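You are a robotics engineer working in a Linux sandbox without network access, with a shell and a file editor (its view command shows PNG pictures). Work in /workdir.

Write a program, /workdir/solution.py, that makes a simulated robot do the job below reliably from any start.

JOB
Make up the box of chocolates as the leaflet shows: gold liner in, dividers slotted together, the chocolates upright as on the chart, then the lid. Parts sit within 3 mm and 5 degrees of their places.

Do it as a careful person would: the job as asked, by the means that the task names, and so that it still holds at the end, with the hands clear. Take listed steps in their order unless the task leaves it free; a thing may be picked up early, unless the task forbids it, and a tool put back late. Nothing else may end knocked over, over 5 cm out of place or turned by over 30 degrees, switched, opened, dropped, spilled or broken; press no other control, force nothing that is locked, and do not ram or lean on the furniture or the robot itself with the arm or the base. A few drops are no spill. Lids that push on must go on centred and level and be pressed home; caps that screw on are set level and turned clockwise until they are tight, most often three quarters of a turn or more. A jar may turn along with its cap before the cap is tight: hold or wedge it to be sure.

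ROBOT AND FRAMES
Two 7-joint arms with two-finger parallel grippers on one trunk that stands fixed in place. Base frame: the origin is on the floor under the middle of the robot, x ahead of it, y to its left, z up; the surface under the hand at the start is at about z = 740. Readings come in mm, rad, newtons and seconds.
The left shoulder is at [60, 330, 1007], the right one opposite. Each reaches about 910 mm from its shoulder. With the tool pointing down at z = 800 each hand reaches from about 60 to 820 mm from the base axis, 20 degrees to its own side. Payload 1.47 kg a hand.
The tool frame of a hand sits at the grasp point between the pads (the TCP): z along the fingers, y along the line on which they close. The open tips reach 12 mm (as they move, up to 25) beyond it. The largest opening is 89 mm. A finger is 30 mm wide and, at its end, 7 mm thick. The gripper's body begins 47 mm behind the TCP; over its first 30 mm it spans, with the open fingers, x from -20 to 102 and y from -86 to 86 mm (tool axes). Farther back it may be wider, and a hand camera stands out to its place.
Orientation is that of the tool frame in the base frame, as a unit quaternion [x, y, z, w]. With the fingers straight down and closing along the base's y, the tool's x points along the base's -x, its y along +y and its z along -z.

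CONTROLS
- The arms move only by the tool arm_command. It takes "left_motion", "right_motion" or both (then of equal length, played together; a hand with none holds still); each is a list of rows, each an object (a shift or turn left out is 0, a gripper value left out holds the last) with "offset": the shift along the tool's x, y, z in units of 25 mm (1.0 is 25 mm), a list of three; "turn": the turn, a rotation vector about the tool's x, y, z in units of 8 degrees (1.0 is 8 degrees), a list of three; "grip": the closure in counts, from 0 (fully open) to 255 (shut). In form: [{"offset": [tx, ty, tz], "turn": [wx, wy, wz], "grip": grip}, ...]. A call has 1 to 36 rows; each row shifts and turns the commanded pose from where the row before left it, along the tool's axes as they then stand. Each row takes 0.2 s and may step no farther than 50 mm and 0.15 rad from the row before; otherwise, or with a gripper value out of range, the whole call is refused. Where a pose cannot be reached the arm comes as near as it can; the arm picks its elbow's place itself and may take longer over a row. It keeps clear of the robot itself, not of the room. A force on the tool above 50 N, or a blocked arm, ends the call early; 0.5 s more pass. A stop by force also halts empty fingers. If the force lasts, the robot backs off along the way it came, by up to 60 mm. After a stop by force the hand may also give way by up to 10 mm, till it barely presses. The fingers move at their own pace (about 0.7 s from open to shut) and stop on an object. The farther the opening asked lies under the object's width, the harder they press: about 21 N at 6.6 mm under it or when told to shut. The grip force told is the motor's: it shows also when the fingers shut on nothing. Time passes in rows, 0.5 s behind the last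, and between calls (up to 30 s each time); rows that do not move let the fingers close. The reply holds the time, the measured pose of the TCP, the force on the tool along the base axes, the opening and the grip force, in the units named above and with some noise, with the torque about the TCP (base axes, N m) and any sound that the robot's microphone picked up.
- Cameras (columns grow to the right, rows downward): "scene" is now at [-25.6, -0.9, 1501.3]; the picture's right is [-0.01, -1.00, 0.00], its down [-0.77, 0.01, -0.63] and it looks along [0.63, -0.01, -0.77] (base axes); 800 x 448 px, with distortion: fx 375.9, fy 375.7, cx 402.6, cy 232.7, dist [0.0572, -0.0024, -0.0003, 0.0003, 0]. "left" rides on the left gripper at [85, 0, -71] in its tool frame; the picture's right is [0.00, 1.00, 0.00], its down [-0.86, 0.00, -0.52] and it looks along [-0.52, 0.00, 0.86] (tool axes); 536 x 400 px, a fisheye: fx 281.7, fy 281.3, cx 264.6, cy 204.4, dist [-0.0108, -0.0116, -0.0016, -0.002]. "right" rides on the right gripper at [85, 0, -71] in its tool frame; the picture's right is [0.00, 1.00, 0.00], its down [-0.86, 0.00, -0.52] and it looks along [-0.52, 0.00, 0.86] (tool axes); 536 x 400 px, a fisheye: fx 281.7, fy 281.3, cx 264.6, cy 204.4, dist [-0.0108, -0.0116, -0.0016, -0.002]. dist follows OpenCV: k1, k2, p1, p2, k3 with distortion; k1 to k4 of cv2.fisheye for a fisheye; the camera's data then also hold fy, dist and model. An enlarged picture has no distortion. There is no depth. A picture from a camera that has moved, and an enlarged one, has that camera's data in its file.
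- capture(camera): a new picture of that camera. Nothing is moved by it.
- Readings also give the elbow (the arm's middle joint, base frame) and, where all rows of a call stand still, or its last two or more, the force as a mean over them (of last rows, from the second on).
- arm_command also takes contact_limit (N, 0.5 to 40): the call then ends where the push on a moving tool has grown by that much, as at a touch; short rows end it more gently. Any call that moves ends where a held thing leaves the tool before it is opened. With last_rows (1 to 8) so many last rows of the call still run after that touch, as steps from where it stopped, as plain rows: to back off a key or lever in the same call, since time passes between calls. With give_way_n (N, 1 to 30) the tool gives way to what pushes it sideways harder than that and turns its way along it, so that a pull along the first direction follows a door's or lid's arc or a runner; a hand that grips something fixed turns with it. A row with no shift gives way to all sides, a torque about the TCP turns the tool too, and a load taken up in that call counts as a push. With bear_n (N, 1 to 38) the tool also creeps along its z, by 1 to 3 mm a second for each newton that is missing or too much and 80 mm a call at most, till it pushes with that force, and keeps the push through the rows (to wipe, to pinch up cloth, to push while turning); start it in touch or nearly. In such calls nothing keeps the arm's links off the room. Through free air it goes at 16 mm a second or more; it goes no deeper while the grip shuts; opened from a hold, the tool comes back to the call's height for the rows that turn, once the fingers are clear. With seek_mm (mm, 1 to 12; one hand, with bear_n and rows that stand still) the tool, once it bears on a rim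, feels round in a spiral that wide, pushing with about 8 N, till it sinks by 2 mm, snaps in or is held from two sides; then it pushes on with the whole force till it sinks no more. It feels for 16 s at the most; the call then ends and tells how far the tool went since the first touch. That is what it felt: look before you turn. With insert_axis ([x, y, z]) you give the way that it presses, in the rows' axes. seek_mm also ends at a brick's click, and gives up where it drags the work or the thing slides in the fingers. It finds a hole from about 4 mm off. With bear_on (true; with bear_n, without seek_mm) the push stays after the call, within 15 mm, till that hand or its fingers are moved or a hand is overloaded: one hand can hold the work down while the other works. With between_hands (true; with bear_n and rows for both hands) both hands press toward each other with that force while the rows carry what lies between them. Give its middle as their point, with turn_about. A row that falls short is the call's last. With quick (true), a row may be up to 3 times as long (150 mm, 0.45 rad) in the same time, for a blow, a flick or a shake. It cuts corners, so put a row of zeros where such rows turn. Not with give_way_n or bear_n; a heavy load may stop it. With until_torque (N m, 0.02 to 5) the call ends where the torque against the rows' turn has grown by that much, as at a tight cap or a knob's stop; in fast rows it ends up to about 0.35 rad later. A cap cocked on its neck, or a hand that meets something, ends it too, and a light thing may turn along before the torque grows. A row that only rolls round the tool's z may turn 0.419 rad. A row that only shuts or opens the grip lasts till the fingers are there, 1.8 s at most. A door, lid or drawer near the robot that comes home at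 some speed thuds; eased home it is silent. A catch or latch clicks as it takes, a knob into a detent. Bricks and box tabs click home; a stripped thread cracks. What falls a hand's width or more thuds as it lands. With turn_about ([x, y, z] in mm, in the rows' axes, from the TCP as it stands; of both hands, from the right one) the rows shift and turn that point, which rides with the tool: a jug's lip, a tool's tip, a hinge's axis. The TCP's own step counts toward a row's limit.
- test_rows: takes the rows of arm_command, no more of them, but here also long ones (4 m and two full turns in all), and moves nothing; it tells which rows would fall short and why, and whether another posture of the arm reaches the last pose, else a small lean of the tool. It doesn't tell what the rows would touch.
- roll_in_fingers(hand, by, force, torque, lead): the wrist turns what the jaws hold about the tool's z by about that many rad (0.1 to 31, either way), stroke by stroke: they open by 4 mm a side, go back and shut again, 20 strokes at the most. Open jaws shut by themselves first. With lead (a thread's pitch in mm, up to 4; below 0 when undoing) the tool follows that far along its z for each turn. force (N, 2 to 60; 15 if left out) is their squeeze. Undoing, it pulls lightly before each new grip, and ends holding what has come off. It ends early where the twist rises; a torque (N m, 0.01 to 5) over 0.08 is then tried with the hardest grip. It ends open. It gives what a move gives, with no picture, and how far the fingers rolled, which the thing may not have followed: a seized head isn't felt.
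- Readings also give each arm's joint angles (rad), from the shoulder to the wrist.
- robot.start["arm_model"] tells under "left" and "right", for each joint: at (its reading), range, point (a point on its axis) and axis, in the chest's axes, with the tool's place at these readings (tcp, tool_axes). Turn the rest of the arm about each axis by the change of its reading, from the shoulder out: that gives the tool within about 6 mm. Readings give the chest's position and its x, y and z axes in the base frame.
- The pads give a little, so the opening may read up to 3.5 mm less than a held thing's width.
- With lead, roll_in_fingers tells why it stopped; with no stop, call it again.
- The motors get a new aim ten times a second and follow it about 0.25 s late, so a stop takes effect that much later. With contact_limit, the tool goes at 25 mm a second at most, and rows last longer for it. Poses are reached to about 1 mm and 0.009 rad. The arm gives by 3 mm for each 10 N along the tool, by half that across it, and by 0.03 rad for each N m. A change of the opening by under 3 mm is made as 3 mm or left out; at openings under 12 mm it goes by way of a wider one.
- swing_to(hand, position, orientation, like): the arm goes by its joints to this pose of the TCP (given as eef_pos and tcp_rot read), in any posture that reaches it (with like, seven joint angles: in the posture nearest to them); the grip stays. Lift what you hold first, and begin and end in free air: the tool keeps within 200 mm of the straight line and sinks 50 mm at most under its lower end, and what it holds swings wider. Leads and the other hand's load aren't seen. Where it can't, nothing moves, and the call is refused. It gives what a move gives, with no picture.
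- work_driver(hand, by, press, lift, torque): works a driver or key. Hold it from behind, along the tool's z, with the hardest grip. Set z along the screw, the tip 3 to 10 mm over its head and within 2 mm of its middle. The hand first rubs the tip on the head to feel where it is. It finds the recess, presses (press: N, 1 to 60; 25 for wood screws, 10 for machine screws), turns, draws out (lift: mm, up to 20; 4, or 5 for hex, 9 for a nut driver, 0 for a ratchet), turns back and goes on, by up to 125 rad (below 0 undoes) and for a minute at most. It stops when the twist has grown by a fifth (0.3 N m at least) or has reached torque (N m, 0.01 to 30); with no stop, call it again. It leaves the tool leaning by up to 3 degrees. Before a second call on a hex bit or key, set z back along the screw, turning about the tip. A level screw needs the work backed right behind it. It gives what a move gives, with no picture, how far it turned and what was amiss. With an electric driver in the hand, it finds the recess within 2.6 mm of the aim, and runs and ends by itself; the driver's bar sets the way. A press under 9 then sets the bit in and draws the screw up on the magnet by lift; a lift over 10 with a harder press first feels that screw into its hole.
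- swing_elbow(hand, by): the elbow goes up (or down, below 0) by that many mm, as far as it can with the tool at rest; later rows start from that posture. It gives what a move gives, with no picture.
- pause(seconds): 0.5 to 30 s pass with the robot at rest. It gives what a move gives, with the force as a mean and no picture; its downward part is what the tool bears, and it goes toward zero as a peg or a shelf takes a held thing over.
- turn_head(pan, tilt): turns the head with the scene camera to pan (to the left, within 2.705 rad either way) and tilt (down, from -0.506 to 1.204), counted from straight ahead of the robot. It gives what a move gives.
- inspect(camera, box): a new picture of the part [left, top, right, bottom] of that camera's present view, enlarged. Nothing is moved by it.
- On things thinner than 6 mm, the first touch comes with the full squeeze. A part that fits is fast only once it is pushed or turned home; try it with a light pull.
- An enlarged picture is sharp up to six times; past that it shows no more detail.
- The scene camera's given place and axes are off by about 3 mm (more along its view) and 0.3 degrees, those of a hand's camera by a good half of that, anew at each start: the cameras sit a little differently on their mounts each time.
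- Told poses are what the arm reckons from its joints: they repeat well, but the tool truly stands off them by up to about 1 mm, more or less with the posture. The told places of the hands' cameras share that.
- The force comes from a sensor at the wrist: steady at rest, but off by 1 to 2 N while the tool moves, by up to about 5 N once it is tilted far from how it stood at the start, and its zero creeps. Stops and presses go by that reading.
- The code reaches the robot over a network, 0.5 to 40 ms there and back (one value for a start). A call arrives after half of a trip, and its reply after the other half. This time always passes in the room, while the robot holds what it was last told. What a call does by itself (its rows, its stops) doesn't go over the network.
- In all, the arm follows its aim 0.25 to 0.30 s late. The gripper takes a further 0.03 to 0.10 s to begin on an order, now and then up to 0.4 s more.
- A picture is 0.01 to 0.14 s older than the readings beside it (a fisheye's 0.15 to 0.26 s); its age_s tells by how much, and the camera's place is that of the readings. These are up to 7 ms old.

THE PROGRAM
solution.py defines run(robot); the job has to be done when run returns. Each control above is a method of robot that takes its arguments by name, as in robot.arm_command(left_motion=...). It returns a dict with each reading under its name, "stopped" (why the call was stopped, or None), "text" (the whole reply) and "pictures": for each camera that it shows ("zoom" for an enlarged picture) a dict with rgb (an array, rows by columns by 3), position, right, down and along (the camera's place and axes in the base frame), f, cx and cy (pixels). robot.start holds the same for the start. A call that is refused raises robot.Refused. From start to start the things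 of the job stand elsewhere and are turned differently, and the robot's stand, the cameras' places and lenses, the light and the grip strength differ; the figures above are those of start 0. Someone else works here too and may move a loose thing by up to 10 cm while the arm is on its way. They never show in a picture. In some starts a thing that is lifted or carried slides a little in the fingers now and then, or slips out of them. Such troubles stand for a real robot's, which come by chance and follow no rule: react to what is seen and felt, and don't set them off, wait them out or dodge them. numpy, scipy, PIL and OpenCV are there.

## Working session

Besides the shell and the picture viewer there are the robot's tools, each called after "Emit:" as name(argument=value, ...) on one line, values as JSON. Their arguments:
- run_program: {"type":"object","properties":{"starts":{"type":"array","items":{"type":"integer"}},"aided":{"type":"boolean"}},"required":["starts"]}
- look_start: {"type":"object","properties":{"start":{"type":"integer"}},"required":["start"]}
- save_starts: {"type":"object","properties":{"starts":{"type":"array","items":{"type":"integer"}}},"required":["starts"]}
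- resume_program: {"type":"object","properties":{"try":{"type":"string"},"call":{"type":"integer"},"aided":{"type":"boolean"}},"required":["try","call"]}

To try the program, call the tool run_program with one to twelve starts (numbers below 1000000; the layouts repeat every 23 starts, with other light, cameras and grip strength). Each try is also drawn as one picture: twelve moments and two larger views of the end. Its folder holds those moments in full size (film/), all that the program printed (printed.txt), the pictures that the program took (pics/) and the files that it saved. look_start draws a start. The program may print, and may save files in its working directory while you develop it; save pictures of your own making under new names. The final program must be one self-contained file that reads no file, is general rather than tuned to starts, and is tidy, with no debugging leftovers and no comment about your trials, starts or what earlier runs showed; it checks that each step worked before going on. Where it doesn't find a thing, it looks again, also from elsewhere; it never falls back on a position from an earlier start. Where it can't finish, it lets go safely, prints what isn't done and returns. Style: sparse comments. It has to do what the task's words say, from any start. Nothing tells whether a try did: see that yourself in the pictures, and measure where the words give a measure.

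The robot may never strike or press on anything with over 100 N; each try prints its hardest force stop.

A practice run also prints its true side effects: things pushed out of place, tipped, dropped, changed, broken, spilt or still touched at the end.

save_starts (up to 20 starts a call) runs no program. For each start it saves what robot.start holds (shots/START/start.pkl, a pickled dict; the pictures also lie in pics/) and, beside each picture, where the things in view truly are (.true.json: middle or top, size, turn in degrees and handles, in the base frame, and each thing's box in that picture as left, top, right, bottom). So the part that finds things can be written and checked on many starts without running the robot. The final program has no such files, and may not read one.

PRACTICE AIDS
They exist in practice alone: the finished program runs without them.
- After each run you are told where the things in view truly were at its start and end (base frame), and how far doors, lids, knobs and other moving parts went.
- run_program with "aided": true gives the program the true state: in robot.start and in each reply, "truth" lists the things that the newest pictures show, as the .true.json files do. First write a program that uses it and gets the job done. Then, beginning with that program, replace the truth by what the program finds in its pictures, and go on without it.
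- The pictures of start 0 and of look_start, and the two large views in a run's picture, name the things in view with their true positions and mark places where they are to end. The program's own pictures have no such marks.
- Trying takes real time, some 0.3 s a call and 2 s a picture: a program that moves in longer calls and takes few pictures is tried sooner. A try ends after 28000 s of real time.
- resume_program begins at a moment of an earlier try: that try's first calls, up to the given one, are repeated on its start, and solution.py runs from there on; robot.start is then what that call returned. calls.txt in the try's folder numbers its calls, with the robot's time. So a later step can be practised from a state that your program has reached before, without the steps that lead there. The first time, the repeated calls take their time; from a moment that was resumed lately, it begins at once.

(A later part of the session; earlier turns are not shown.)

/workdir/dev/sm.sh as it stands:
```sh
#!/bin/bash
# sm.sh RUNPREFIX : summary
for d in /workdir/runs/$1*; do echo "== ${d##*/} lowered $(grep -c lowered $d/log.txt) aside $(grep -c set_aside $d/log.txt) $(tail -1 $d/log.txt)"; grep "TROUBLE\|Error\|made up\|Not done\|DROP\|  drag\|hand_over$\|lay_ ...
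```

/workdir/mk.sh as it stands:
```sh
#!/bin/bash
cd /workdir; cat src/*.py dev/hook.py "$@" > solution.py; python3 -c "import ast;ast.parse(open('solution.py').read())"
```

Emit:
run_program(starts=[119,124,128,130,132,133,134,135,136,137,138,139])

```text
start 119: the program ran to its end; ended at 936 s after 660 calls; force stops 0; side effects: none; picture: runs/040_start119/film.png
truly, at the start (base frame, mm): red box bottom middle [549.0, -104.0, 754.0], turned 167.0 degrees; gold liner middle [809.0, 242.0, 758.0], turned -177.0 degrees; long divider middle [620.0, -330.0, 762.0], turned -90.0 degrees; long divider middle [650.0, -330.0, 762.0], turned -90.0 degrees; short divider middle [530.0, -330.0, 762.0], turned -90.0 degrees; short divider middle [560.0, -330.0, 762.0], turned -90.0 degrees; short divider middle [590.0, -330.0, 762.0], turned -90.0 degrees; raspberry chocolate middle [539.0, 65.0, 758.0], turned 78.0 degrees; white chocolate middle [482.0, 181.0, 758.0], turned 84.0 degrees; green tea chocolate middle [590.0, 165.0, 758.0], turned -5.0 degrees; dark chocolate middle [515.0, 358.0, 758.0], turned -172.0 degrees; gold foil chocolate middle [540.0, 174.0, 758.0], turned 21.0 degrees; strawberry chocolate middle [511.0, 296.0, 758.0], turned -179.0 degrees; strawberry chocolate middle [613.0, 273.0, 758.0], turned 25.0 degrees; gold foil chocolate middle [627.0, 30.0, 758.0], turned 11.0 degrees; dark chocolate middle [605.0, 335.0, 758.0], turned 35.0 degrees
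truly, at the end (base frame, mm): red box bottom middle [568.0, -96.0, 754.0], turned -90.0 degrees; gold liner middle [568.0, -96.0, 761.0], turned 90.0 degrees; long divider middle [589.0, -97.0, 763.0], turned 90.0 degrees; long divider middle [547.0, -96.0, 763.0], turned 90.0 degrees; short divider middle [568.0, -138.0, 763.0], turned 0.0 degrees; short divider middle [568.0, -54.0, 763.0], turned 0.0 degrees; short divider middle [568.0, -97.0, 763.0], turned 0.0 degrees; raspberry chocolate middle [610.0, -33.0, 764.0], turned 86.0 degrees; white chocolate middle [611.0, -74.0, 764.0], turned 67.0 degrees; green tea chocolate middle [610.0, -118.0, 764.0], turned -32.0 degrees; dark chocolate middle [609.0, -160.0, 764.0], turned 135.0 degrees; gold foil chocolate middle [568.0, -160.0, 764.0], turned -8.0 degrees; strawberry chocolate middle [568.0, -118.0, 764.0], turned 145.0 degrees; strawberry chocolate middle [568.0, -75.0, 764.0], turned -7.0 degrees; gold foil chocolate middle [569.0, -33.0, 764.0], turned 5.0 degrees; dark chocolate middle [525.0, -32.0, 764.0], turned -6.0 degrees

start 124: the program ran to its end; ended at 904 s after 635 calls; force stops 0; side effects: none; picture: runs/040_start124/film.png
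truly, at the start (base frame, mm): red box bottom middle [570.0, 50.0, 754.0], turned -6.0 degrees; gold liner middle [837.0, 230.0, 758.0], turned -90.0 degrees; long divider middle [720.0, -280.0, 762.0], turned -90.0 degrees; long divider middle [750.0, -280.0, 762.0], turned -90.0 degrees; short divider middle [630.0, -280.0, 762.0], turned -90.0 degrees; short divider middle [660.0, -280.0, 762.0], turned -90.0 degrees; short divider middle [690.0, -280.0, 762.0], turned -90.0 degrees; raspberry chocolate middle [499.0, 174.0, 750.0], turned 54.0 degrees; white chocolate middle [602.0, 313.0, 758.0], turned 10.0 degrees; green tea chocolate middle [601.0, 206.0, 758.0], turned 18.0 degrees; dark chocolate middle [660.0, 375.0, 758.0], turned -90.0 degrees; gold foil chocolate middle [597.0, 153.0, 758.0], turned 91.0 degrees; strawberry chocolate middle [504.0, 274.0, 750.0], turned -36.0 degrees; strawberry chocolate middle [717.0, 334.0, 758.0], turned 164.0 degrees; gold foil chocolate middle [895.0, -80.0, 760.0], turned 170.0 degrees; dark chocolate middle [845.0, 373.0, 758.0], turned 126.0 degrees
truly, at the end (base frame, mm): red box bottom middle [453.0, -1.0, 746.0], turned -90.0 degrees; gold liner middle [453.0, -1.0, 753.0], turned -90.0 degrees; long divider middle [432.0, -1.0, 755.0], turned -90.0 degrees; long divider middle [474.0, -1.0, 755.0], turned -90.0 degrees; short divider middle [453.0, 41.0, 755.0], turned -180.0 degrees; short divider middle [453.0, -43.0, 755.0], turned -180.0 degrees; short divider middle [454.0, -1.0, 755.0], turned -180.0 degrees; raspberry chocolate middle [494.0, 62.0, 756.0], turned 43.0 degrees; white chocolate middle [411.0, -22.0, 756.0], turned -31.0 degrees; green tea chocolate middle [494.0, -22.0,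 756.0], turned -6.0 degrees; dark chocolate middle [411.0, 62.0, 756.0], turned -143.0 degrees; gold foil chocolate middle [453.0, 62.0, 756.0], turned 70.0 degrees; strawberry chocolate middle [453.0, 20.0, 756.0], turned -63.0 degrees; strawberry chocolate middle [453.0, -22.0, 756.0], turned 127.0 degrees; dark chocolate middle [494.0, -64.0, 756.0], turned 81.0 degrees; green tea chocolate middle [411.0, 20.0, 756.0], turned 180.0 degrees

start 128: the program ran to its end; ended at 902 s after 638 calls; force stops 0; side effects: none; picture: runs/040_start128/film.png
truly, at the start (base frame, mm): red box bottom middle [635.0, -120.0, 754.0], turned -90.0 degrees; gold liner middle [787.0, 130.0, 758.0], turned -90.0 degrees; long divider middle [670.0, -380.0, 762.0], turned -90.0 degrees; long divider middle [700.0, -380.0, 762.0], turned -90.0 degrees; short divider middle [580.0, -380.0, 762.0], turned -90.0 degrees; short divider middle [610.0, -380.0, 762.0], turned -90.0 degrees; short divider middle [640.0, -380.0, 762.0], turned -90.0 degrees; raspberry chocolate middle [610.0, 63.0, 758.0], turned -90.0 degrees; white chocolate middle [397.0, 149.0, 750.0], turned -98.0 degrees; green tea chocolate middle [591.0, 11.0, 758.0], turned 168.0 degrees; dark chocolate middle [560.0, 290.0, 758.0], turned -36.0 degrees; gold foil chocolate middle [530.0, -92.0, 758.0], turned 57.0 degrees; strawberry chocolate middle [595.0, 146.0, 758.0], turned 0.0 degrees; strawberry chocolate middle [668.0, 137.0, 758.0], turned -115.0 degrees; gold foil chocolate middle [781.0, -114.0, 760.0], turned -25.0 degrees; dark chocolate middle [748.0, 271.0, 758.0], turned -134.0 degrees
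truly, at the end (base frame, mm): red box bottom middle [417.0, 2.0, 746.0], turned -90.0 degrees; gold liner middle [417.0, 1.0, 753.0], turned -90.0 degrees; long divider middle [396.0, 2.0, 755.0], turned 90.0 degrees; long divider middle [438.0, 2.0, 755.0], turned 90.0 degrees; short divider middle [418.0, 44.0, 755.0], turned 0.0 degrees; short divider middle [417.0, -41.0, 755.0], turned 0.0 degrees; short divider middle [417.0, 2.0, 755.0], turned 0.0 degrees; raspberry chocolate middle [460.0, 63.0, 756.0], turned -92.0 degrees; white chocolate middle [375.0, -19.0, 756.0], turned -119.0 degrees; green tea chocolate middle [375.0, 23.0, 756.0], turned -175.0 degrees; dark chocolate middle [375.0, 65.0, 756.0], turned -67.0 degrees; gold foil chocolate middle [417.0, -62.0, 756.0], turned 78.0 degrees; strawberry chocolate middle [418.0, 23.0, 756.0], turned -28.0 degrees; strawberry chocolate middle [418.0, -20.0, 756.0], turned -144.0 degrees; dark chocolate middle [459.0, -61.0, 756.0], turned -172.0 degrees; green tea chocolate middle [459.0, -21.0, 756.0], turned -83.0 degrees

start 130: the program ran to its end; ended at 929 s after 660 calls; force stops 0; side effects: none; picture: runs/040_start130/film.png
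truly, at the start (base frame, mm): red box bottom middle [585.0, -1.0, 756.0], turned 69.0 degrees; gold liner middle [737.0, 280.0, 758.0], turned -90.0 degrees; long divider middle [620.0, -230.0, 762.0], turned -90.0 degrees; long divider middle [650.0, -230.0, 762.0], turned -90.0 degrees; short divider middle [530.0, -230.0, 762.0], turned -90.0 degrees; short divider middle [560.0, -230.0, 762.0], turned -90.0 degrees; short divider middle [590.0, -230.0, 762.0], turned -90.0 degrees; raspberry chocolate middle [506.0, 225.0, 758.0], turned -23.0 degrees; white chocolate middle [477.0, 352.0, 758.0], turned 125.0 degrees; green tea chocolate middle [589.0, 261.0, 758.0], turned -52.0 degrees; dark chocolate middle [499.0, 438.0, 758.0], turned 139.0 degrees; gold foil chocolate middle [367.0, 84.0, 750.0], turned 90.0 degrees; strawberry chocolate middle [556.0, 357.0, 758.0], turned 98.0 degrees; strawberry chocolate middle [496.0, 292.0, 758.0], turned -122.0 degrees; gold foil chocolate middle [775.0, 8.0, 760.0], turned -34.0 degrees; dark chocolate middle [597.0, 444.0, 758.0], turned 78.0 degrees
truly, at the end (base frame, mm): red box bottom middle [566.0, 1.0, 754.0], turned 90.0 degrees; gold liner middle [566.0, 1.0, 761.0], turned -90.0 degrees; long divider middle [545.0, 1.0, 763.0], turned -90.0 degrees; long divider middle [587.0, 1.0, 763.0], turned -90.0 degrees; short divider middle [566.0, 44.0, 763.0], turned -180.0 degrees; short divider middle [565.0, -40.0, 763.0], turned -180.0 degrees; short divider middle [566.0, 1.0, 763.0], turned -180.0 degrees; raspberry chocolate middle [607.0, 65.0, 764.0], turned -41.0 degrees; white chocolate middle [523.0, -20.0, 764.0], turned 87.0 degrees; green tea chocolate middle [607.0, -20.0, 764.0],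 turned -83.0 degrees; dark chocolate middle [523.0, 64.0, 764.0], turned 115.0 degrees; gold foil chocolate middle [565.0, -61.0, 764.0], turned 91.0 degrees; strawberry chocolate middle [565.0, -20.0, 764.0], turned 65.0 degrees; strawberry chocolate middle [566.0, 22.0, 764.0], turned -152.0 degrees; dark chocolate middle [607.0, -62.0, 764.0], turned 61.0 degrees; green tea chocolate middle [524.0, 22.0, 764.0], turned -1.0 degrees

start 132: the program ran to its end; ended at 1011 s after 698 calls; force stops 0; side effects: none; picture: runs/040_start132/film.png
truly, at the start (base frame, mm): red box bottom middle [603.0, 21.0, 754.0], turned -26.0 degrees; gold liner middle [787.0, 280.0, 758.0], turned -90.0 degrees; long divider middle [670.0, -230.0, 762.0], turned -90.0 degrees; long divider middle [700.0, -230.0, 762.0], turned -90.0 degrees; short divider middle [580.0, -230.0, 762.0], turned -90.0 degrees; short divider middle [610.0, -230.0, 762.0], turned -90.0 degrees; short divider middle [640.0, -230.0, 762.0], turned -90.0 degrees; raspberry chocolate middle [564.0, 150.0, 758.0], turned 90.0 degrees; white chocolate middle [546.0, 320.0, 758.0], turned -65.0 degrees; green tea chocolate middle [534.0, 250.0, 758.0], turned 131.0 degrees; dark chocolate middle [551.0, 450.0, 758.0], turned -169.0 degrees; gold foil chocolate middle [612.0, 270.0, 758.0], turned 154.0 degrees; strawberry chocolate middle [538.0, 381.0, 758.0], turned 86.0 degrees; strawberry chocolate middle [640.0, 326.0, 758.0], turned -85.0 degrees; gold foil chocolate middle [780.0, -87.0, 758.0], turned 46.0 degrees; dark chocolate middle [768.0, 414.0, 758.0], turned 155.0 degrees
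truly, at the end (base frame, mm): red box bottom middle [435.0, -73.0, 746.0], turned -90.0 degrees; gold liner middle [434.0, -73.0, 753.0], turned -90.0 degrees; long divider middle [414.0, -73.0, 755.0], turned -90.0 degrees; long divider middle [455.0, -73.0, 755.0], turned -90.0 degrees; short divider middle [435.0, -31.0, 755.0], turned -180.0 degrees; short divider middle [434.0, -115.0, 755.0], turned -179.0 degrees; short divider middle [435.0, -73.0, 755.0], turned -179.0 degrees; raspberry chocolate middle [476.0, -10.0, 756.0], turned 66.0 degrees; white chocolate middle [476.0, -51.0, 756.0], turned -105.0 degrees; green tea chocolate middle [476.0, -94.0, 756.0], turned 81.0 degrees; dark chocolate middle [393.0, -11.0, 756.0], turned 125.0 degrees; gold foil chocolate middle [434.0, -136.0, 756.0], turned 100.0 degrees; strawberry chocolate middle [435.0, -94.0, 756.0], turned 31.0 degrees; strawberry chocolate middle [434.0, -52.0, 756.0], turned -131.0 degrees; gold foil chocolate middle [434.0, -9.0, 756.0], turned 6.0 degrees; dark chocolate middle [476.0, -136.0, 756.0], turned 103.0 degrees

start 133: the program ran to its end; ended at 891 s after 624 calls; force stops 0; side effects: none; picture: runs/040_start133/film.png
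truly, at the start (base frame, mm): red box bottom middle [635.0, 30.0, 754.0], turned -90.0 degrees; gold liner middle [787.0, 280.0, 758.0], turned -90.0 degrees; long divider middle [670.0, -230.0, 762.0], turned -90.0 degrees; long divider middle [700.0, -230.0, 762.0], turned -90.0 degrees; short divider middle [580.0, -230.0, 762.0], turned -90.0 degrees; short divider middle [610.0, -230.0, 762.0], turned -90.0 degrees; short divider middle [640.0, -230.0, 762.0], turned -90.0 degrees; raspberry chocolate middle [408.0, 219.0, 750.0], turned 153.0 degrees; white chocolate middle [513.0, 346.0, 754.0], turned 33.0 degrees; green tea chocolate middle [649.0, 259.0, 758.0], turned -126.0 degrees; dark chocolate middle [610.0, 425.0, 758.0], turned -90.0 degrees; gold foil chocolate middle [422.0, 47.0, 750.0], turned 76.0 degrees; strawberry chocolate middle [512.0, 415.0, 754.0], turned -143.0 degrees; strawberry chocolate middle [589.0, 308.0, 758.0], turned -43.0 degrees; gold foil chocolate middle [735.0, 93.0, 760.0], turned 107.0 degrees; dark chocolate middle [793.0, 398.0, 758.0], turned -52.0 degrees
truly, at the end (base frame, mm): red box bottom middle [433.0, -78.0, 746.0], turned -90.0 degrees; gold liner middle [434.0, -78.0, 753.0], turned -90.0 degrees; long divider middle [413.0, -78.0, 755.0], turned -90.0 degrees; long divider middle [455.0, -78.0, 755.0], turned -90.0 degrees; short divider middle [434.0, -36.0, 755.0], turned 180.0 degrees; short divider middle [433.0, -120.0, 755.0], turned 179.0 degrees; short divider middle [434.0, -78.0, 755.0], turned 180.0 degrees; raspberry chocolate middle [476.0, -16.0, 756.0], turned 133.0 degrees; white chocolate middle [475.0, -57.0, 756.0], turned -5.0 degrees; green tea chocolate middle [475.0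, -100.0, 756.0], turned -161.0 degrees; dark chocolate middle [391.0, -14.0, 756.0], turned -140.0 degrees; gold foil chocolate middle [434.0, -15.0, 756.0], turned 63.0 degrees; strawberry chocolate middle [433.0, -99.0, 756.0], turned 166.0 degrees; strawberry chocolate middle [434.0, -57.0, 756.0], turned -85.0 degrees; gold foil chocolate middle [433.0, -142.0, 756.0], turned 70.0 degrees; dark chocolate middle [474.0, -141.0, 756.0], turned -106.0 degrees

start 134: the program ran to its end; ended at 934 s after 656 calls; force stops 0; side effects: none; picture: runs/040_start134/film.png
truly, at the start (base frame, mm): red box bottom middle [544.0, -52.0, 753.0], turned 174.0 degrees; gold liner middle [926.0, 276.0, 758.0], turned 178.0 degrees; long divider middle [720.0, -280.0, 762.0], turned -90.0 degrees; long divider middle [750.0, -280.0, 762.0], turned -90.0 degrees; short divider middle [630.0, -280.0, 762.0], turned -90.0 degrees; short divider middle [660.0, -280.0, 762.0], turned -90.0 degrees; short divider middle [690.0, -280.0, 762.0], turned -90.0 degrees; raspberry chocolate middle [595.0, 67.0, 758.0], turned 151.0 degrees; white chocolate middle [586.0, 294.0, 758.0], turned -76.0 degrees; green tea chocolate middle [703.0, 111.0, 758.0], turned 80.0 degrees; dark chocolate middle [625.0, 397.0, 758.0], turned 67.0 degrees; gold foil chocolate middle [702.0, 170.0, 758.0], turned 90.0 degrees; strawberry chocolate middle [639.0, 341.0, 758.0], turned -10.0 degrees; strawberry chocolate middle [708.0, 331.0, 758.0], turned 61.0 degrees; gold foil chocolate middle [790.0, -62.0, 760.0], turned -55.0 degrees; dark chocolate middle [764.0, 398.0, 758.0], turned -115.0 degrees
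truly, at the end (base frame, mm): red box bottom middle [453.0, -5.0, 746.0], turned -90.0 degrees; gold liner middle [453.0, -5.0, 753.0], turned 90.0 degrees; long divider middle [433.0, -5.0, 755.0], turned -90.0 degrees; long divider middle [475.0, -5.0, 755.0], turned -90.0 degrees; short divider middle [453.0, 37.0, 755.0], turned -180.0 degrees; short divider middle [453.0, -47.0, 755.0], turned 180.0 degrees; short divider middle [453.0, -4.0, 755.0], turned -180.0 degrees; raspberry chocolate middle [496.0, 59.0, 756.0], turned 146.0 degrees; white chocolate middle [412.0, -26.0, 756.0], turned -115.0 degrees; green tea chocolate middle [413.0, 16.0, 756.0], turned 60.0 degrees; dark chocolate middle [412.0, 59.0, 756.0], turned 22.0 degrees; gold foil chocolate middle [454.0, 58.0, 756.0], turned 62.0 degrees; strawberry chocolate middle [454.0, 15.0, 756.0], turned -53.0 degrees; strawberry chocolate middle [454.0, -26.0, 756.0], turned 12.0 degrees; dark chocolate middle [494.0, -67.0, 756.0], turned -126.0 degrees; green tea chocolate middle [496.0, -25.0, 756.0], turned 173.0 degrees

start 135: the program ran to its end; ended at 876 s after 617 calls; force stops 0; side effects: none; picture: runs/040_start135/film.png
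truly, at the start (base frame, mm): red box bottom middle [430.0, -83.0, 752.0], turned -174.0 degrees; gold liner middle [797.0, 270.0, 758.0], turned -23.0 degrees; long divider middle [620.0, -330.0, 762.0], turned -90.0 degrees; long divider middle [650.0, -330.0, 762.0], turned -90.0 degrees; short divider middle [530.0, -330.0, 762.0], turned -90.0 degrees; short divider middle [560.0, -330.0, 762.0], turned -90.0 degrees; short divider middle [590.0, -330.0, 762.0], turned -90.0 degrees; raspberry chocolate middle [622.0, 165.0, 758.0], turned 18.0 degrees; white chocolate middle [437.0, 211.0, 750.0], turned -152.0 degrees; green tea chocolate middle [463.0, 116.0, 754.0], turned 158.0 degrees; dark chocolate middle [560.0, 325.0, 758.0], turned -90.0 degrees; gold foil chocolate middle [491.0, 67.0, 758.0], turned 169.0 degrees; strawberry chocolate middle [462.0, 318.0, 754.0], turned 15.0 degrees; strawberry chocolate middle [544.0, 193.0, 758.0], turned 64.0 degrees; gold foil chocolate middle [733.0, 30.0, 760.0], turned -108.0 degrees; dark chocolate middle [654.0, 333.0, 758.0], turned 172.0 degrees
truly, at the end (base frame, mm): red box bottom middle [380.0, -70.0, 746.0], turned -90.0 degrees; gold liner middle [380.0, -70.0, 753.0], turned -90.0 degrees; long divider middle [359.0, -70.0, 755.0], turned -90.0 degrees; long divider middle [402.0, -70.0, 755.0], turned 90.0 degrees; short divider middle [380.0, -28.0, 755.0], turned 0.0 degrees; short divider middle [381.0, -111.0, 755.0], turned 0.0 degrees; short divider middle [381.0, -70.0, 755.0], turned -180.0 degrees; raspberry chocolate middle [339.0, -133.0, 756.0], turned -22.0 degrees; white chocolate middle [422.0, -49.0, 756.0], turned 167.0 degrees; green tea chocolate middle [423.0,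 -91.0, 756.0], turned 110.0 degrees; dark chocolate middle [338.0, -7.0, 756.0], turned -140.0 degrees; gold foil chocolate middle [380.0, -7.0, 756.0], turned -174.0 degrees; strawberry chocolate middle [381.0, -91.0, 756.0], turned -38.0 degrees; strawberry chocolate middle [380.0, -49.0, 756.0], turned 28.0 degrees; gold foil chocolate middle [381.0, -133.0, 756.0], turned -135.0 degrees; dark chocolate middle [423.0, -133.0, 756.0], turned 114.0 degrees

start 136: the program ran to its end; ended at 1044 s after 695 calls; force stops 0; side effects: none; picture: runs/040_start136/film.png
truly, at the start (base frame, mm): red box bottom middle [599.0, -77.0, 754.0], turned -29.0 degrees; gold liner middle [837.0, 180.0, 758.0], turned -90.0 degrees; long divider middle [720.0, -330.0, 762.0], turned -90.0 degrees; long divider middle [750.0, -330.0, 762.0], turned -90.0 degrees; short divider middle [630.0, -330.0, 762.0], turned -90.0 degrees; short divider middle [660.0, -330.0, 762.0], turned -90.0 degrees; short divider middle [690.0, -330.0, 762.0], turned -90.0 degrees; raspberry chocolate middle [612.0, 166.0, 758.0], turned -57.0 degrees; white chocolate middle [546.0, 214.0, 750.0], turned -10.0 degrees; green tea chocolate middle [563.0, 65.0, 754.0], turned 66.0 degrees; dark chocolate middle [606.0, 355.0, 758.0], turned 114.0 degrees; gold foil chocolate middle [621.0, 111.0, 758.0], turned -45.0 degrees; strawberry chocolate middle [657.0, 254.0, 758.0], turned 3.0 degrees; strawberry chocolate middle [607.0, 301.0, 758.0], turned 87.0 degrees; gold foil chocolate middle [863.0, -161.0, 760.0], turned -38.0 degrees; dark chocolate middle [797.0, 321.0, 758.0], turned 110.0 degrees
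truly, at the end (base frame, mm): red box bottom middle [452.0, 1.0, 746.0], turned 90.0 degrees; gold liner middle [452.0, 0.0, 753.0], turned -90.0 degrees; long divider middle [431.0, 0.0, 755.0], turned -90.0 degrees; long divider middle [473.0, 0.0, 755.0], turned -90.0 degrees; short divider middle [452.0, 42.0, 755.0], turned -180.0 degrees; short divider middle [453.0, -42.0, 755.0], turned 0.0 degrees; short divider middle [452.0, 1.0, 755.0], turned 0.0 degrees; raspberry chocolate middle [494.0, 63.0, 756.0], turned -71.0 degrees; white chocolate middle [494.0, 21.0, 756.0], turned -29.0 degrees; green tea chocolate middle [495.0, -21.0, 756.0], turned 26.0 degrees; dark chocolate middle [410.0, 63.0, 756.0], turned 90.0 degrees; gold foil chocolate middle [452.0, 63.0, 756.0], turned -62.0 degrees; strawberry chocolate middle [453.0, 20.0, 756.0], turned -27.0 degrees; strawberry chocolate middle [452.0, -21.0, 756.0], turned 48.0 degrees; dark chocolate middle [495.0, -63.0, 756.0], turned 70.0 degrees; green tea chocolate middle [409.0, 21.0, 756.0], turned 26.0 degrees

start 137: the program ran to its end; ended at 908 s after 634 calls; force stops 0; side effects: none; picture: runs/040_start137/film.png
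truly, at the start (base frame, mm): red box bottom middle [625.0, -42.0, 754.0], turned 1.0 degrees; gold liner middle [805.0, 291.0, 758.0], turned 18.0 degrees; long divider middle [670.0, -280.0, 762.0], turned -90.0 degrees; long divider middle [700.0, -280.0, 762.0], turned -90.0 degrees; short divider middle [580.0, -280.0, 762.0], turned -90.0 degrees; short divider middle [610.0, -280.0, 762.0], turned -90.0 degrees; short divider middle [640.0, -280.0, 762.0], turned -90.0 degrees; raspberry chocolate middle [587.0, 116.0, 758.0], turned -130.0 degrees; white chocolate middle [482.0, 297.0, 750.0], turned -25.0 degrees; green tea chocolate middle [611.0, 66.0, 758.0], turned 142.0 degrees; dark chocolate middle [585.0, 393.0, 758.0], turned 71.0 degrees; gold foil chocolate middle [495.0, 77.0, 750.0], turned 77.0 degrees; strawberry chocolate middle [664.0, 242.0, 758.0], turned -2.0 degrees; strawberry chocolate middle [561.0, 277.0, 758.0], turned 38.0 degrees; gold foil chocolate middle [743.0, 91.0, 758.0], turned -125.0 degrees; dark chocolate middle [670.0, 375.0, 758.0], turned -90.0 degrees
truly, at the end (base frame, mm): red box bottom middle [435.0, -46.0, 746.0], turned 89.0 degrees; gold liner middle [435.0, -46.0, 753.0], turned 90.0 degrees; long divider middle [414.0, -45.0, 755.0], turned -90.0 degrees; long divider middle [456.0, -46.0, 755.0], turned -90.0 degrees; short divider middle [435.0, -4.0, 755.0], turned 180.0 degrees; short divider middle [435.0, -87.0, 755.0], turned 180.0 degrees; short divider middle [435.0, -45.0, 755.0], turned 180.0 degrees; raspberry chocolate middle [477.0, 17.0, 756.0], turned -137.0 degrees; white chocolate middle [478.0, -25.0, 756.0], turned -63.0 degrees; green tea chocolate middle [477.0, -66.0,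 756.0], turned 139.0 degrees; dark chocolate middle [393.0, 17.0, 756.0], turned 63.0 degrees; gold foil chocolate middle [435.0, 17.0, 756.0], turned 79.0 degrees; strawberry chocolate middle [435.0, -66.0, 756.0], turned -43.0 degrees; strawberry chocolate middle [435.0, -25.0, 756.0], turned -4.0 degrees; gold foil chocolate middle [435.0, -108.0, 756.0], turned -157.0 degrees; dark chocolate middle [477.0, -108.0, 756.0], turned -140.0 degrees

start 138: the program ran to its end; ended at 1034 s after 727 calls; force stops 0; side effects: none; picture: runs/040_start138/film.png
truly, at the start (base frame, mm): red box bottom middle [499.0, 7.0, 753.0], turned 82.0 degrees; gold liner middle [787.0, 230.0, 758.0], turned -90.0 degrees; long divider middle [670.0, -280.0, 762.0], turned -90.0 degrees; long divider middle [700.0, -280.0, 762.0], turned -90.0 degrees; short divider middle [580.0, -280.0, 762.0], turned -90.0 degrees; short divider middle [610.0, -280.0, 762.0], turned -90.0 degrees; short divider middle [640.0, -280.0, 762.0], turned -90.0 degrees; raspberry chocolate middle [651.0, 54.0, 758.0], turned -113.0 degrees; white chocolate middle [516.0, 249.0, 755.0], turned 143.0 degrees; green tea chocolate middle [539.0, 163.0, 758.0], turned -77.0 degrees; dark chocolate middle [610.0, 375.0, 758.0], turned -90.0 degrees; gold foil chocolate middle [452.0, 161.0, 750.0], turned 92.0 degrees; strawberry chocolate middle [516.0, 341.0, 755.0], turned -76.0 degrees; strawberry chocolate middle [569.0, 318.0, 758.0], turned -116.0 degrees; gold foil chocolate middle [764.0, 14.0, 760.0], turned 50.0 degrees; dark chocolate middle [750.0, 384.0, 758.0], turned -42.0 degrees
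truly, at the end (base frame, mm): red box bottom middle [434.0, 0.0, 746.0], turned 90.0 degrees; gold liner middle [434.0, 0.0, 753.0], turned -90.0 degrees; long divider middle [413.0, 0.0, 755.0], turned -90.0 degrees; long divider middle [455.0, 0.0, 755.0], turned -90.0 degrees; short divider middle [435.0, 42.0, 755.0], turned 180.0 degrees; short divider middle [434.0, -42.0, 755.0], turned 180.0 degrees; short divider middle [434.0, 0.0, 755.0], turned 180.0 degrees; white chocolate middle [477.0, 21.0, 756.0], turned 116.0 degrees; green tea chocolate middle [393.0, 20.0, 756.0], turned -99.0 degrees; dark chocolate middle [393.0, 63.0, 756.0], turned -134.0 degrees; gold foil chocolate middle [435.0, 63.0, 756.0], turned 65.0 degrees; strawberry chocolate middle [434.0, -21.0, 756.0], turned -120.0 degrees; strawberry chocolate middle [434.0, 20.0, 756.0], turned -156.0 degrees; dark chocolate middle [476.0, -64.0, 756.0], turned -87.0 degrees; green tea chocolate middle [476.0, -21.0, 756.0], turned 39.0 degrees; white chocolate middle [392.0, -21.0, 756.0], turned -150.0 degrees

start 139: the program ran to its end; ended at 895 s after 634 calls; force stops 0; side effects: none; picture: runs/040_start139/film.png
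truly, at the start (base frame, mm): red box bottom middle [636.0, 4.0, 756.0], turned 18.0 degrees; gold liner middle [787.0, 280.0, 758.0], turned -90.0 degrees; long divider middle [670.0, -230.0, 762.0], turned -90.0 degrees; long divider middle [700.0, -230.0, 762.0], turned -90.0 degrees; short divider middle [580.0, -230.0, 762.0], turned -90.0 degrees; short divider middle [610.0, -230.0, 762.0], turned -90.0 degrees; short divider middle [640.0, -230.0, 762.0], turned -90.0 degrees; raspberry chocolate middle [628.0, 194.0, 758.0], turned 77.0 degrees; white chocolate middle [670.0, 404.0, 758.0], turned -121.0 degrees; green tea chocolate middle [383.0, 161.0, 750.0], turned 4.0 degrees; dark chocolate middle [551.0, 436.0, 758.0], turned 90.0 degrees; gold foil chocolate middle [673.0, 272.0, 758.0], turned -154.0 degrees; strawberry chocolate middle [579.0, 287.0, 758.0], turned -122.0 degrees; strawberry chocolate middle [516.0, 350.0, 755.0], turned 119.0 degrees; gold foil chocolate middle [816.0, -93.0, 758.0], turned -54.0 degrees; dark chocolate middle [724.0, 406.0, 758.0], turned 62.0 degrees
truly, at the end (base frame, mm): red box bottom middle [434.0, 2.0, 746.0], turned 90.0 degrees; gold liner middle [434.0, 2.0, 753.0], turned -90.0 degrees; long divider middle [414.0, 2.0, 755.0], turned -91.0 degrees; long divider middle [456.0, 2.0, 755.0], turned -90.0 degrees; short divider middle [435.0, 44.0, 755.0], turned 180.0 degrees; short divider middle [434.0, -39.0, 755.0], turned 179.0 degrees; short divider middle [435.0, 3.0, 755.0], turned 180.0 degrees; raspberry chocolate middle [478.0, 65.0, 756.0], turned 59.0 degrees; white chocolate middle [393.0, -19.0, 756.0], turned -177.0 degrees; green tea chocolate middle [476.0, -20.0, 756.0],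 turned -9.0 degrees; dark chocolate middle [392.0, 66.0, 756.0], turned 44.0 degrees; gold foil chocolate middle [435.0, 64.0, 756.0], turned 178.0 degrees; strawberry chocolate middle [435.0, 23.0, 756.0], turned -159.0 degrees; strawberry chocolate middle [434.0, -19.0, 756.0], turned 84.0 degrees; gold foil chocolate middle [434.0, -61.0, 756.0], turned -35.0 degrees; dark chocolate middle [476.0, -62.0, 756.0], turned 8.0 degrees
```

```bash
cd /workdir; dev/sm.sh 040; cp solution.py dev/sol_040.py; mkdir -p bak; tar czf bak/src_040.tgz src
```

```text
== 040_start119 lowered 8 aside 3   936 end, real 811 s
  404   TROUBLE a chocolate is not where it was
The box is made up.
== 040_start124 lowered 8 aside 3   904 end, real 775 s
  616   TROUBLE the chocolate is not in the fingers
The box is made up.
== 040_start128 lowered 8 aside 4   902 end, real 775 s
The box is made up.
== 040_start130 lowered 8 aside 4   930 end, real 812 s
   87   TROUBLE the liner slipped in the fingers
  733   TROUBLE a chocolate is not where it was
The box is made up.
== 040_start132 lowered 7 aside 6  1011 end, real 831 s
  781   TROUBLE the chocolate is not in the fingers
The box is made up.
== 040_start133 lowered 8 aside 5   891 end, real 742 s
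The box is made up.
== 040_start134 lowered 7 aside 4   934 end, real 785 s
  436   TROUBLE the chocolate is not in the fingers
The box is made up.
== 040_start135 lowered 7 aside 4   876 end, real 748 s
The box is made up.
== 040_start136 lowered 8 aside 5  1044 end, real 845 s
The box is made up.
== 040_start137 lowered 7 aside 4   908 end, real 774 s
  467   TROUBLE the chocolate is not in the fingers
The box is made up.
== 040_start138 lowered 7 aside 6  1034 end, real 885 s
  359   TROUBLE a chocolate is not where it was
  451   TROUBLE the chocolate slipped in the fingers
  680   TROUBLE the chocolate slipped in the fingers
The box is made up.
== 040_start139 lowered 7 aside 4   895 end, real 742 s
The box is made up.
```

View /workdir/runs/040_start136/film.png

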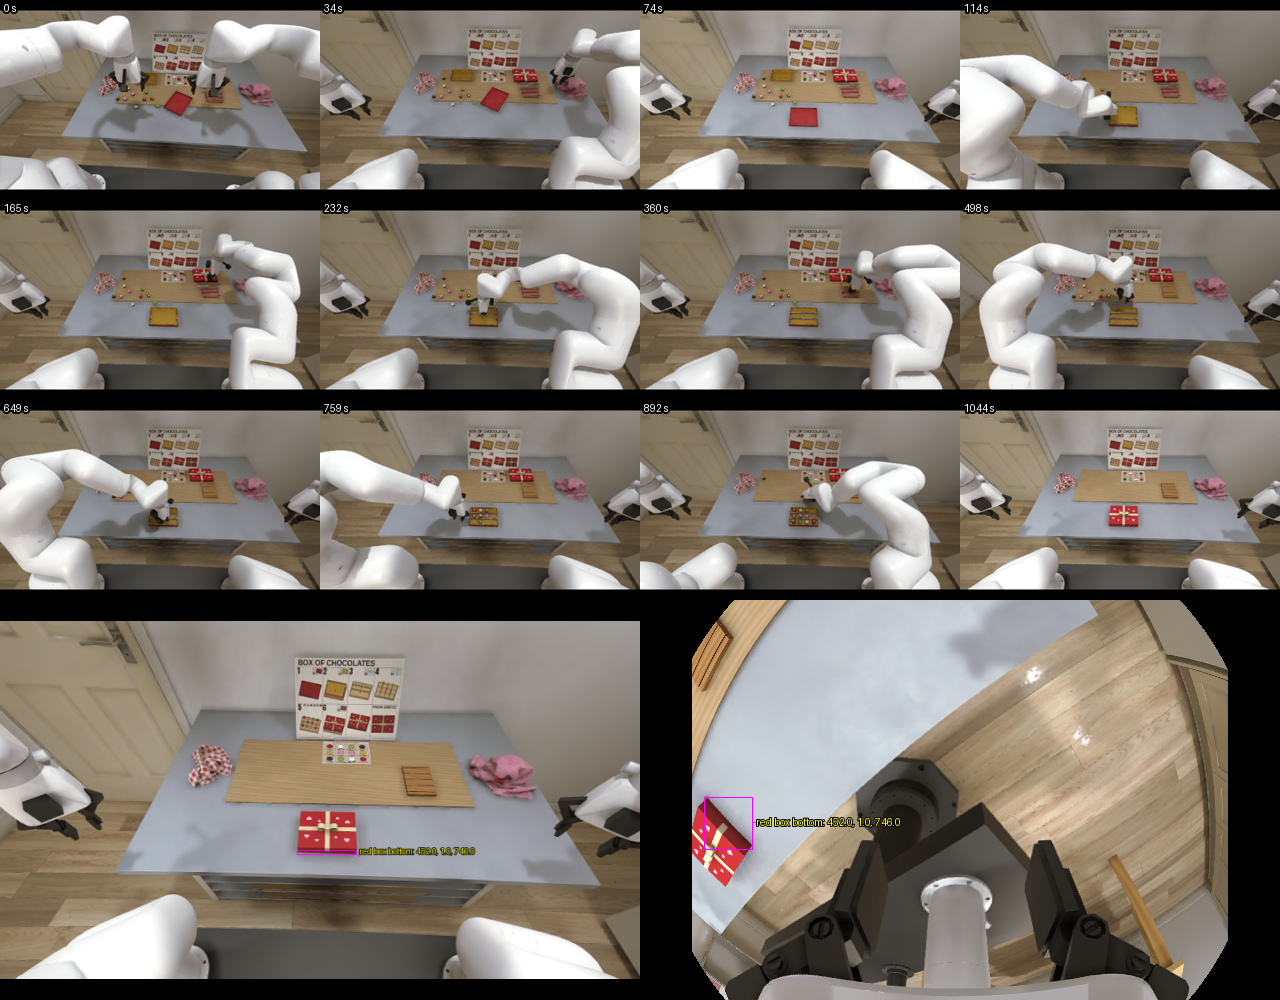

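```bash
cd /workdir; for s in 119 124 130 132 134 137 138; do echo "=== $s"; grep -v "elbow" runs/040_start$s/log.txt | grep -B9 -A7 "TROUBLE the chocolate is not\|TROUBLE a choc" | grep -v "take_stock\| stock \|see_base" | cut -c1-165; done
```

```text
=== 119
  391    fit #50 see_load gold foil [567.84 -32.79 798.74] [-0.06  0.01  0.18] tilt 2 q 2.62
  395   release [ 0.24  0.19 10.4 ] [-0.1   1.99 90.27]
  397    fit #51 pack_chocolate gold foil [568.58 -33.06 764.54] [0.6  0.2  0.01] tilt 1 q 3.56
  397   landed [0.6  0.2  0.01] [ 0.89 -0.06  0.  ] gold foil 3.56
  397 pack_chocolate chocolate [538.74  65.23 758.67]
  400    fit #52 locate raspberry [539.09  65.23 758.1 ] [ 0.35 -0.   -0.57] tilt 38 q 4.45
  400    fit #53 locate raspberry [539.18  65.27 758.45] [0.1 0.2 0. ] tilt 0 q 4.32
  404    fit #54 locate white [538.67  65.8  758.34] [-0.51  0.52 -0.11] tilt 64 q -1.4
  404    scan #55 2 s []
  404   TROUBLE a chocolate is not where it was
  415 look_round 11 box [567.73 -95.82 748.3 ] [  0.03   0.01 -90.33] board [645.53 -69.86 739.97] [ 0.   -0.    0.11]
  426 pack_chocolate chocolate [628.83  58.98 758.48]
  439    fit #58 locate raspberry [628.42  58.7  758.23] [-0.41 -0.28 -0.25] tilt 10 q 4.43
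=== 124
  602    fit #120 pack_chocolate raspberry [410.12 -63.7  755.25] [-0.47  0.16 -0.01] tilt 0 q 3.0
  602   landed [-0.47  0.16 -0.01] [-0.14  0.16  0.  ] raspberry 3.0
  602 pack_chocolate chocolate [654.52 372.87 759.37]
  605    fit #121 locate dark [660.08 374.07 759.6 ] [5.56 1.2  0.23] tilt 7 q 3.71
  605    fit #122 locate dark [659.33 375.18 758.47] [-0.58  0.63  0.03] tilt 0 q 3.71
  609    fit #123 locate dark [660.21 374.6  758.23] [ 0.88 -0.58 -0.24] tilt 9 q 3.57
  609    fit #124 locate dark [660.76 375.2  758.45] [0.42 0.6  0.01] tilt 1 q 3.45
  609    fit #125 locate dark [659.88 374.56 758.13] [-0.87 -0.64 -0.31] tilt 8 q 3.6
  609    fit #126 locate dark [659.32 375.04 758.43] [-0.61  0.61 -0.01] tilt 0 q 3.52
  616   TROUBLE the chocolate is not in the fingers
  627 look_round 4 box [451.1   -0.17 738.68] [-0.14  0.39 90.21] board [745.34 -20.98 740.01] [0.   0.   0.02]
=== 130
  719    fit #139 see_load dark [607.25  22.95 800.36] [-0.14  0.05  0.22] tilt 0 q 3.58
  723   release [ 0.28 -0.06 12.61] [ -0.32   0.14 -90.06]
  726    fit #140 pack_chocolate white [606.15  23.15 763.84] [-0.57  0.4  -0.01] tilt 0 q 5.11
  726   landed [-0.57  0.4  -0.01] [ 0.24 -0.17  0.  ] white 5.11
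  726 pack_chocolate chocolate [496.48 436.82 758.05]
  730    fit #141 locate dark [498.94 437.93 758.89] [2.46 1.11 0.84] tilt 10 q 3.64
  730    fit #142 locate dark [499.06 437.76 758.41] [ 0.25 -0.34 -0.  ] tilt 0 q 3.29
  733    fit #143 locate white [497.74 440.39 758.04] [-1.32  2.63 -0.38] tilt 46 q -1.39
  733    scan #144 0 s []
  733   TROUBLE a chocolate is not where it was
  744 look_round 3 box [564.31   1.52 747.61] [-0.22  0.03 90.11] board [645.09  30.15 739.99] [ 0.    0.   -0.02]
=== 132
  764    fit #138 pack_chocolate strawberry [434.24 -93.36 756.59] [0.06 0.92 0.  ] tilt 0 q 2.88
  764   landed [0.06 0.92 0.  ] [ 0.07 -0.24  0.  ] strawberry 2.88
  764 pack_chocolate chocolate [668.53 372.98 758.47]
  768    fit #139 locate white [669.49 372.05 757.89] [ 0.96 -0.92 -0.58] tilt 5 q 4.95
  768    fit #140 locate white [669.78 371.92 758.43] [0.2  0.07 0.  ] tilt 1 q 4.86
  772    fit #141 locate white [669.56 372.05 758.41] [-0.22  0.13 -0.02] tilt 4 q 2.76
  772    fit #142 locate white [669.59 372.01 758.41] [ 0.02 -0.04 -0.02] tilt 0 q 2.74
  772    fit #143 locate white [669.65 371.92 758.39] [ 0.07 -0.09 -0.02] tilt 2 q 3.8
  772    fit #144 locate white [669.67 372.01 758.43] [0.01 0.11 0.01] tilt 0 q 3.75
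  781   TROUBLE the chocolate is not in the fingers
  791 look_round 3 box [434.81 -72.98 740.34] [ 0.07  0.23 90.09] board [694.86  30.72 739.98] [ 0.   -0.    0.06]
=== 134
  417    fit #57 pack_chocolate raspberry [495.72  58.64 757.  ] [ 0.04  0.23 -0.01] tilt 0 q 3.37
  417   landed [ 0.04  0.23 -0.01] [-0.11  0.07  0.  ] raspberry 3.37
  417 pack_chocolate chocolate [ 708.76 -100.81  758.45]
  426    fit #58 locate raspberry [ 709.34 -101.3   758.65] [ 0.58 -0.49  0.2 ] tilt 14 q 3.97
  426    fit #59 locate raspberry [ 708.67 -100.8   758.41] [-0.6   0.42  0.  ] tilt 0 q 3.71
  429    fit #60 locate raspberry [ 708.48 -100.45  757.57] [-0.19  0.35 -0.85] tilt 3 q 3.81
  429    fit #61 locate raspberry [ 709.19 -100.45  758.41] [ 0.22 -0.15 -0.01] tilt 0 q 3.59
  429    fit #62 locate raspberry [ 708.56 -100.47  757.85] [-0.63 -0.01 -0.56] tilt 2 q 3.75
  429    fit #63 locate raspberry [ 708.82 -100.54  758.41] [ 0.1   0.12 -0.01] tilt 0 q 3.61
  436   TROUBLE the chocolate is not in the fingers
  447 look_round 10 box [453.19  -4.56 740.83] [ -0.    -0.09 -90.13] board [745.08 -19.27 739.92] [-0.   -0.01 -0.  ]
  458 pack_chocolate chocolate [ 657.48 -146.46  758.48]
=== 137
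  453    fit #69 pack_chocolate green tea [392.28 -23.45 755.76] [-0.4  -0.25  0.  ] tilt 0 q 5.03
  453   landed [-0.4  -0.25  0.  ] [ 0.15 -0.14  0.  ] green tea 5.03
  453 pack_chocolate chocolate [585.69 116.23 758.73]
  455    fit #70 locate raspberry [586.42 117.41 758.25] [ 0.73  1.18 -0.48] tilt 3 q 4.15
  455    fit #71 locate raspberry [586.36 117.33 758.49] [-0.08  0.02  0.01] tilt 0 q 4.13
  459    fit #72 locate raspberry [586.2  116.93 757.86] [-0.17 -0.39 -0.63] tilt 2 q 3.62
  459    fit #73 locate raspberry [586.49 116.82 758.49] [-0.07 -0.03  0.  ] tilt 1 q 3.54
  459    fit #74 locate raspberry [586.38 117.16 757.95] [-0.11  0.34 -0.54] tilt 5 q 3.83
  459    fit #75 locate raspberry [586.51 116.97 758.48] [ 0.08  0.04 -0.  ] tilt 0 q 3.76
  467   TROUBLE the chocolate is not in the fingers
  477 look_round 9 box [434.27 -44.56 739.59] [ 0.04 -0.08 89.58] board [694.97 -19.2  740.  ] [-0.    0.    0.15]
=== 138
  341    stop right stopped in row 20 (right hand): the force on the tool changed by as much as was asked; the commanded pose now  [434.4  41.3 780.6] F [0.  0.1 0.4
  341   lowered [-0.18  0.12  0.78] [0.06 0.09 0.24]
  346    fit #39 confirm SHORT [ 0.1  -0.25  0.89] [-0.12 -0.14  0.24] q 1.0
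  346   confirm [0.51 0.11 1.04] 1.0
  346 pack_chocolate chocolate [448.94 159.74 750.22]
  355    fit #40 locate gold foil [450.85 160.23 749.77] [ 1.91  0.49 -0.45] tilt 7 q 4.67
  355    fit #41 locate gold foil [450.93 160.16 750.49] [ 0.12  0.25 -0.01] tilt 0 q 4.62
  359    fit #42 locate white [450.56 160.58 750.44] [-0.37  0.41 -0.06] tilt 123 q -1.88
  359    scan #43 1 s []
  359   TROUBLE a chocolate is not where it was
  369 look_round 12 box [433.61   0.15 740.17] [ 0.01 -0.   89.8 ] board [695.4  -19.35 740.01] [ 0.   -0.    0.11]
  380 pack_chocolate chocolate [537.18 163.01 758.54]
  386    fit #46 locate green tea [538.05 164.31 754.81] [ 0.88  1.31 -3.73] tilt 13 q 4.42
  390    fit #47 locate green tea [538.01 162.35 758.41] [-0.05 -1.97  3.6 ] tilt 3 q 3.98
```

```bash
cd /workdir; for s in 124 132 137; do grep -A22 "not in the fingers" runs/040_start$s/log.txt | grep "pack_chocolate choc" | head -3; grep "pack_chocolate choc" runs/040_start$s/log.txt | tail -4 | cut -c1-70; echo; done; ./mk.sh dev/e21.py && tail -3 solution.py
```

```text
  638 pack_chocolate chocolate [604.59 362.75 758.68]
  711 pack_chocolate chocolate [895.78 -81.16 760.97]
  741 pack_chocolate chocolate [625.79  -6.53 758.51]
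  768 pack_chocolate chocolate [845.43 373.4  758.87]
  798 pack_chocolate chocolate [536.53 126.41 750.5 ]

  801 pack_chocolate chocolate [746.92 347.74 758.89]
  840 pack_chocolate chocolate [548.6  450.5  758.67]
  871 pack_chocolate chocolate [410.1  227.83 750.5 ]
  896 pack_chocolate chocolate [767.85 415.78 758.81]
  922 pack_chocolate chocolate [489.03 166.7  750.5 ]

  488 pack_chocolate chocolate [608.18  40.41 758.55]
  524 pack_chocolate chocolate [742.3   91.69 758.66]
  712 pack_chocolate chocolate [427.22 215.92 750.5 ]
  745 pack_chocolate chocolate [581.63 392.69 757.83]
  773 pack_chocolate chocolate [445.67 204.76 750.5 ]
  800 pack_chocolate chocolate [665.84 374.98 758.26]

            log('GAVE UP'); break
    for arm in self.arms: self.put_down(arm)
Job.work = work
```

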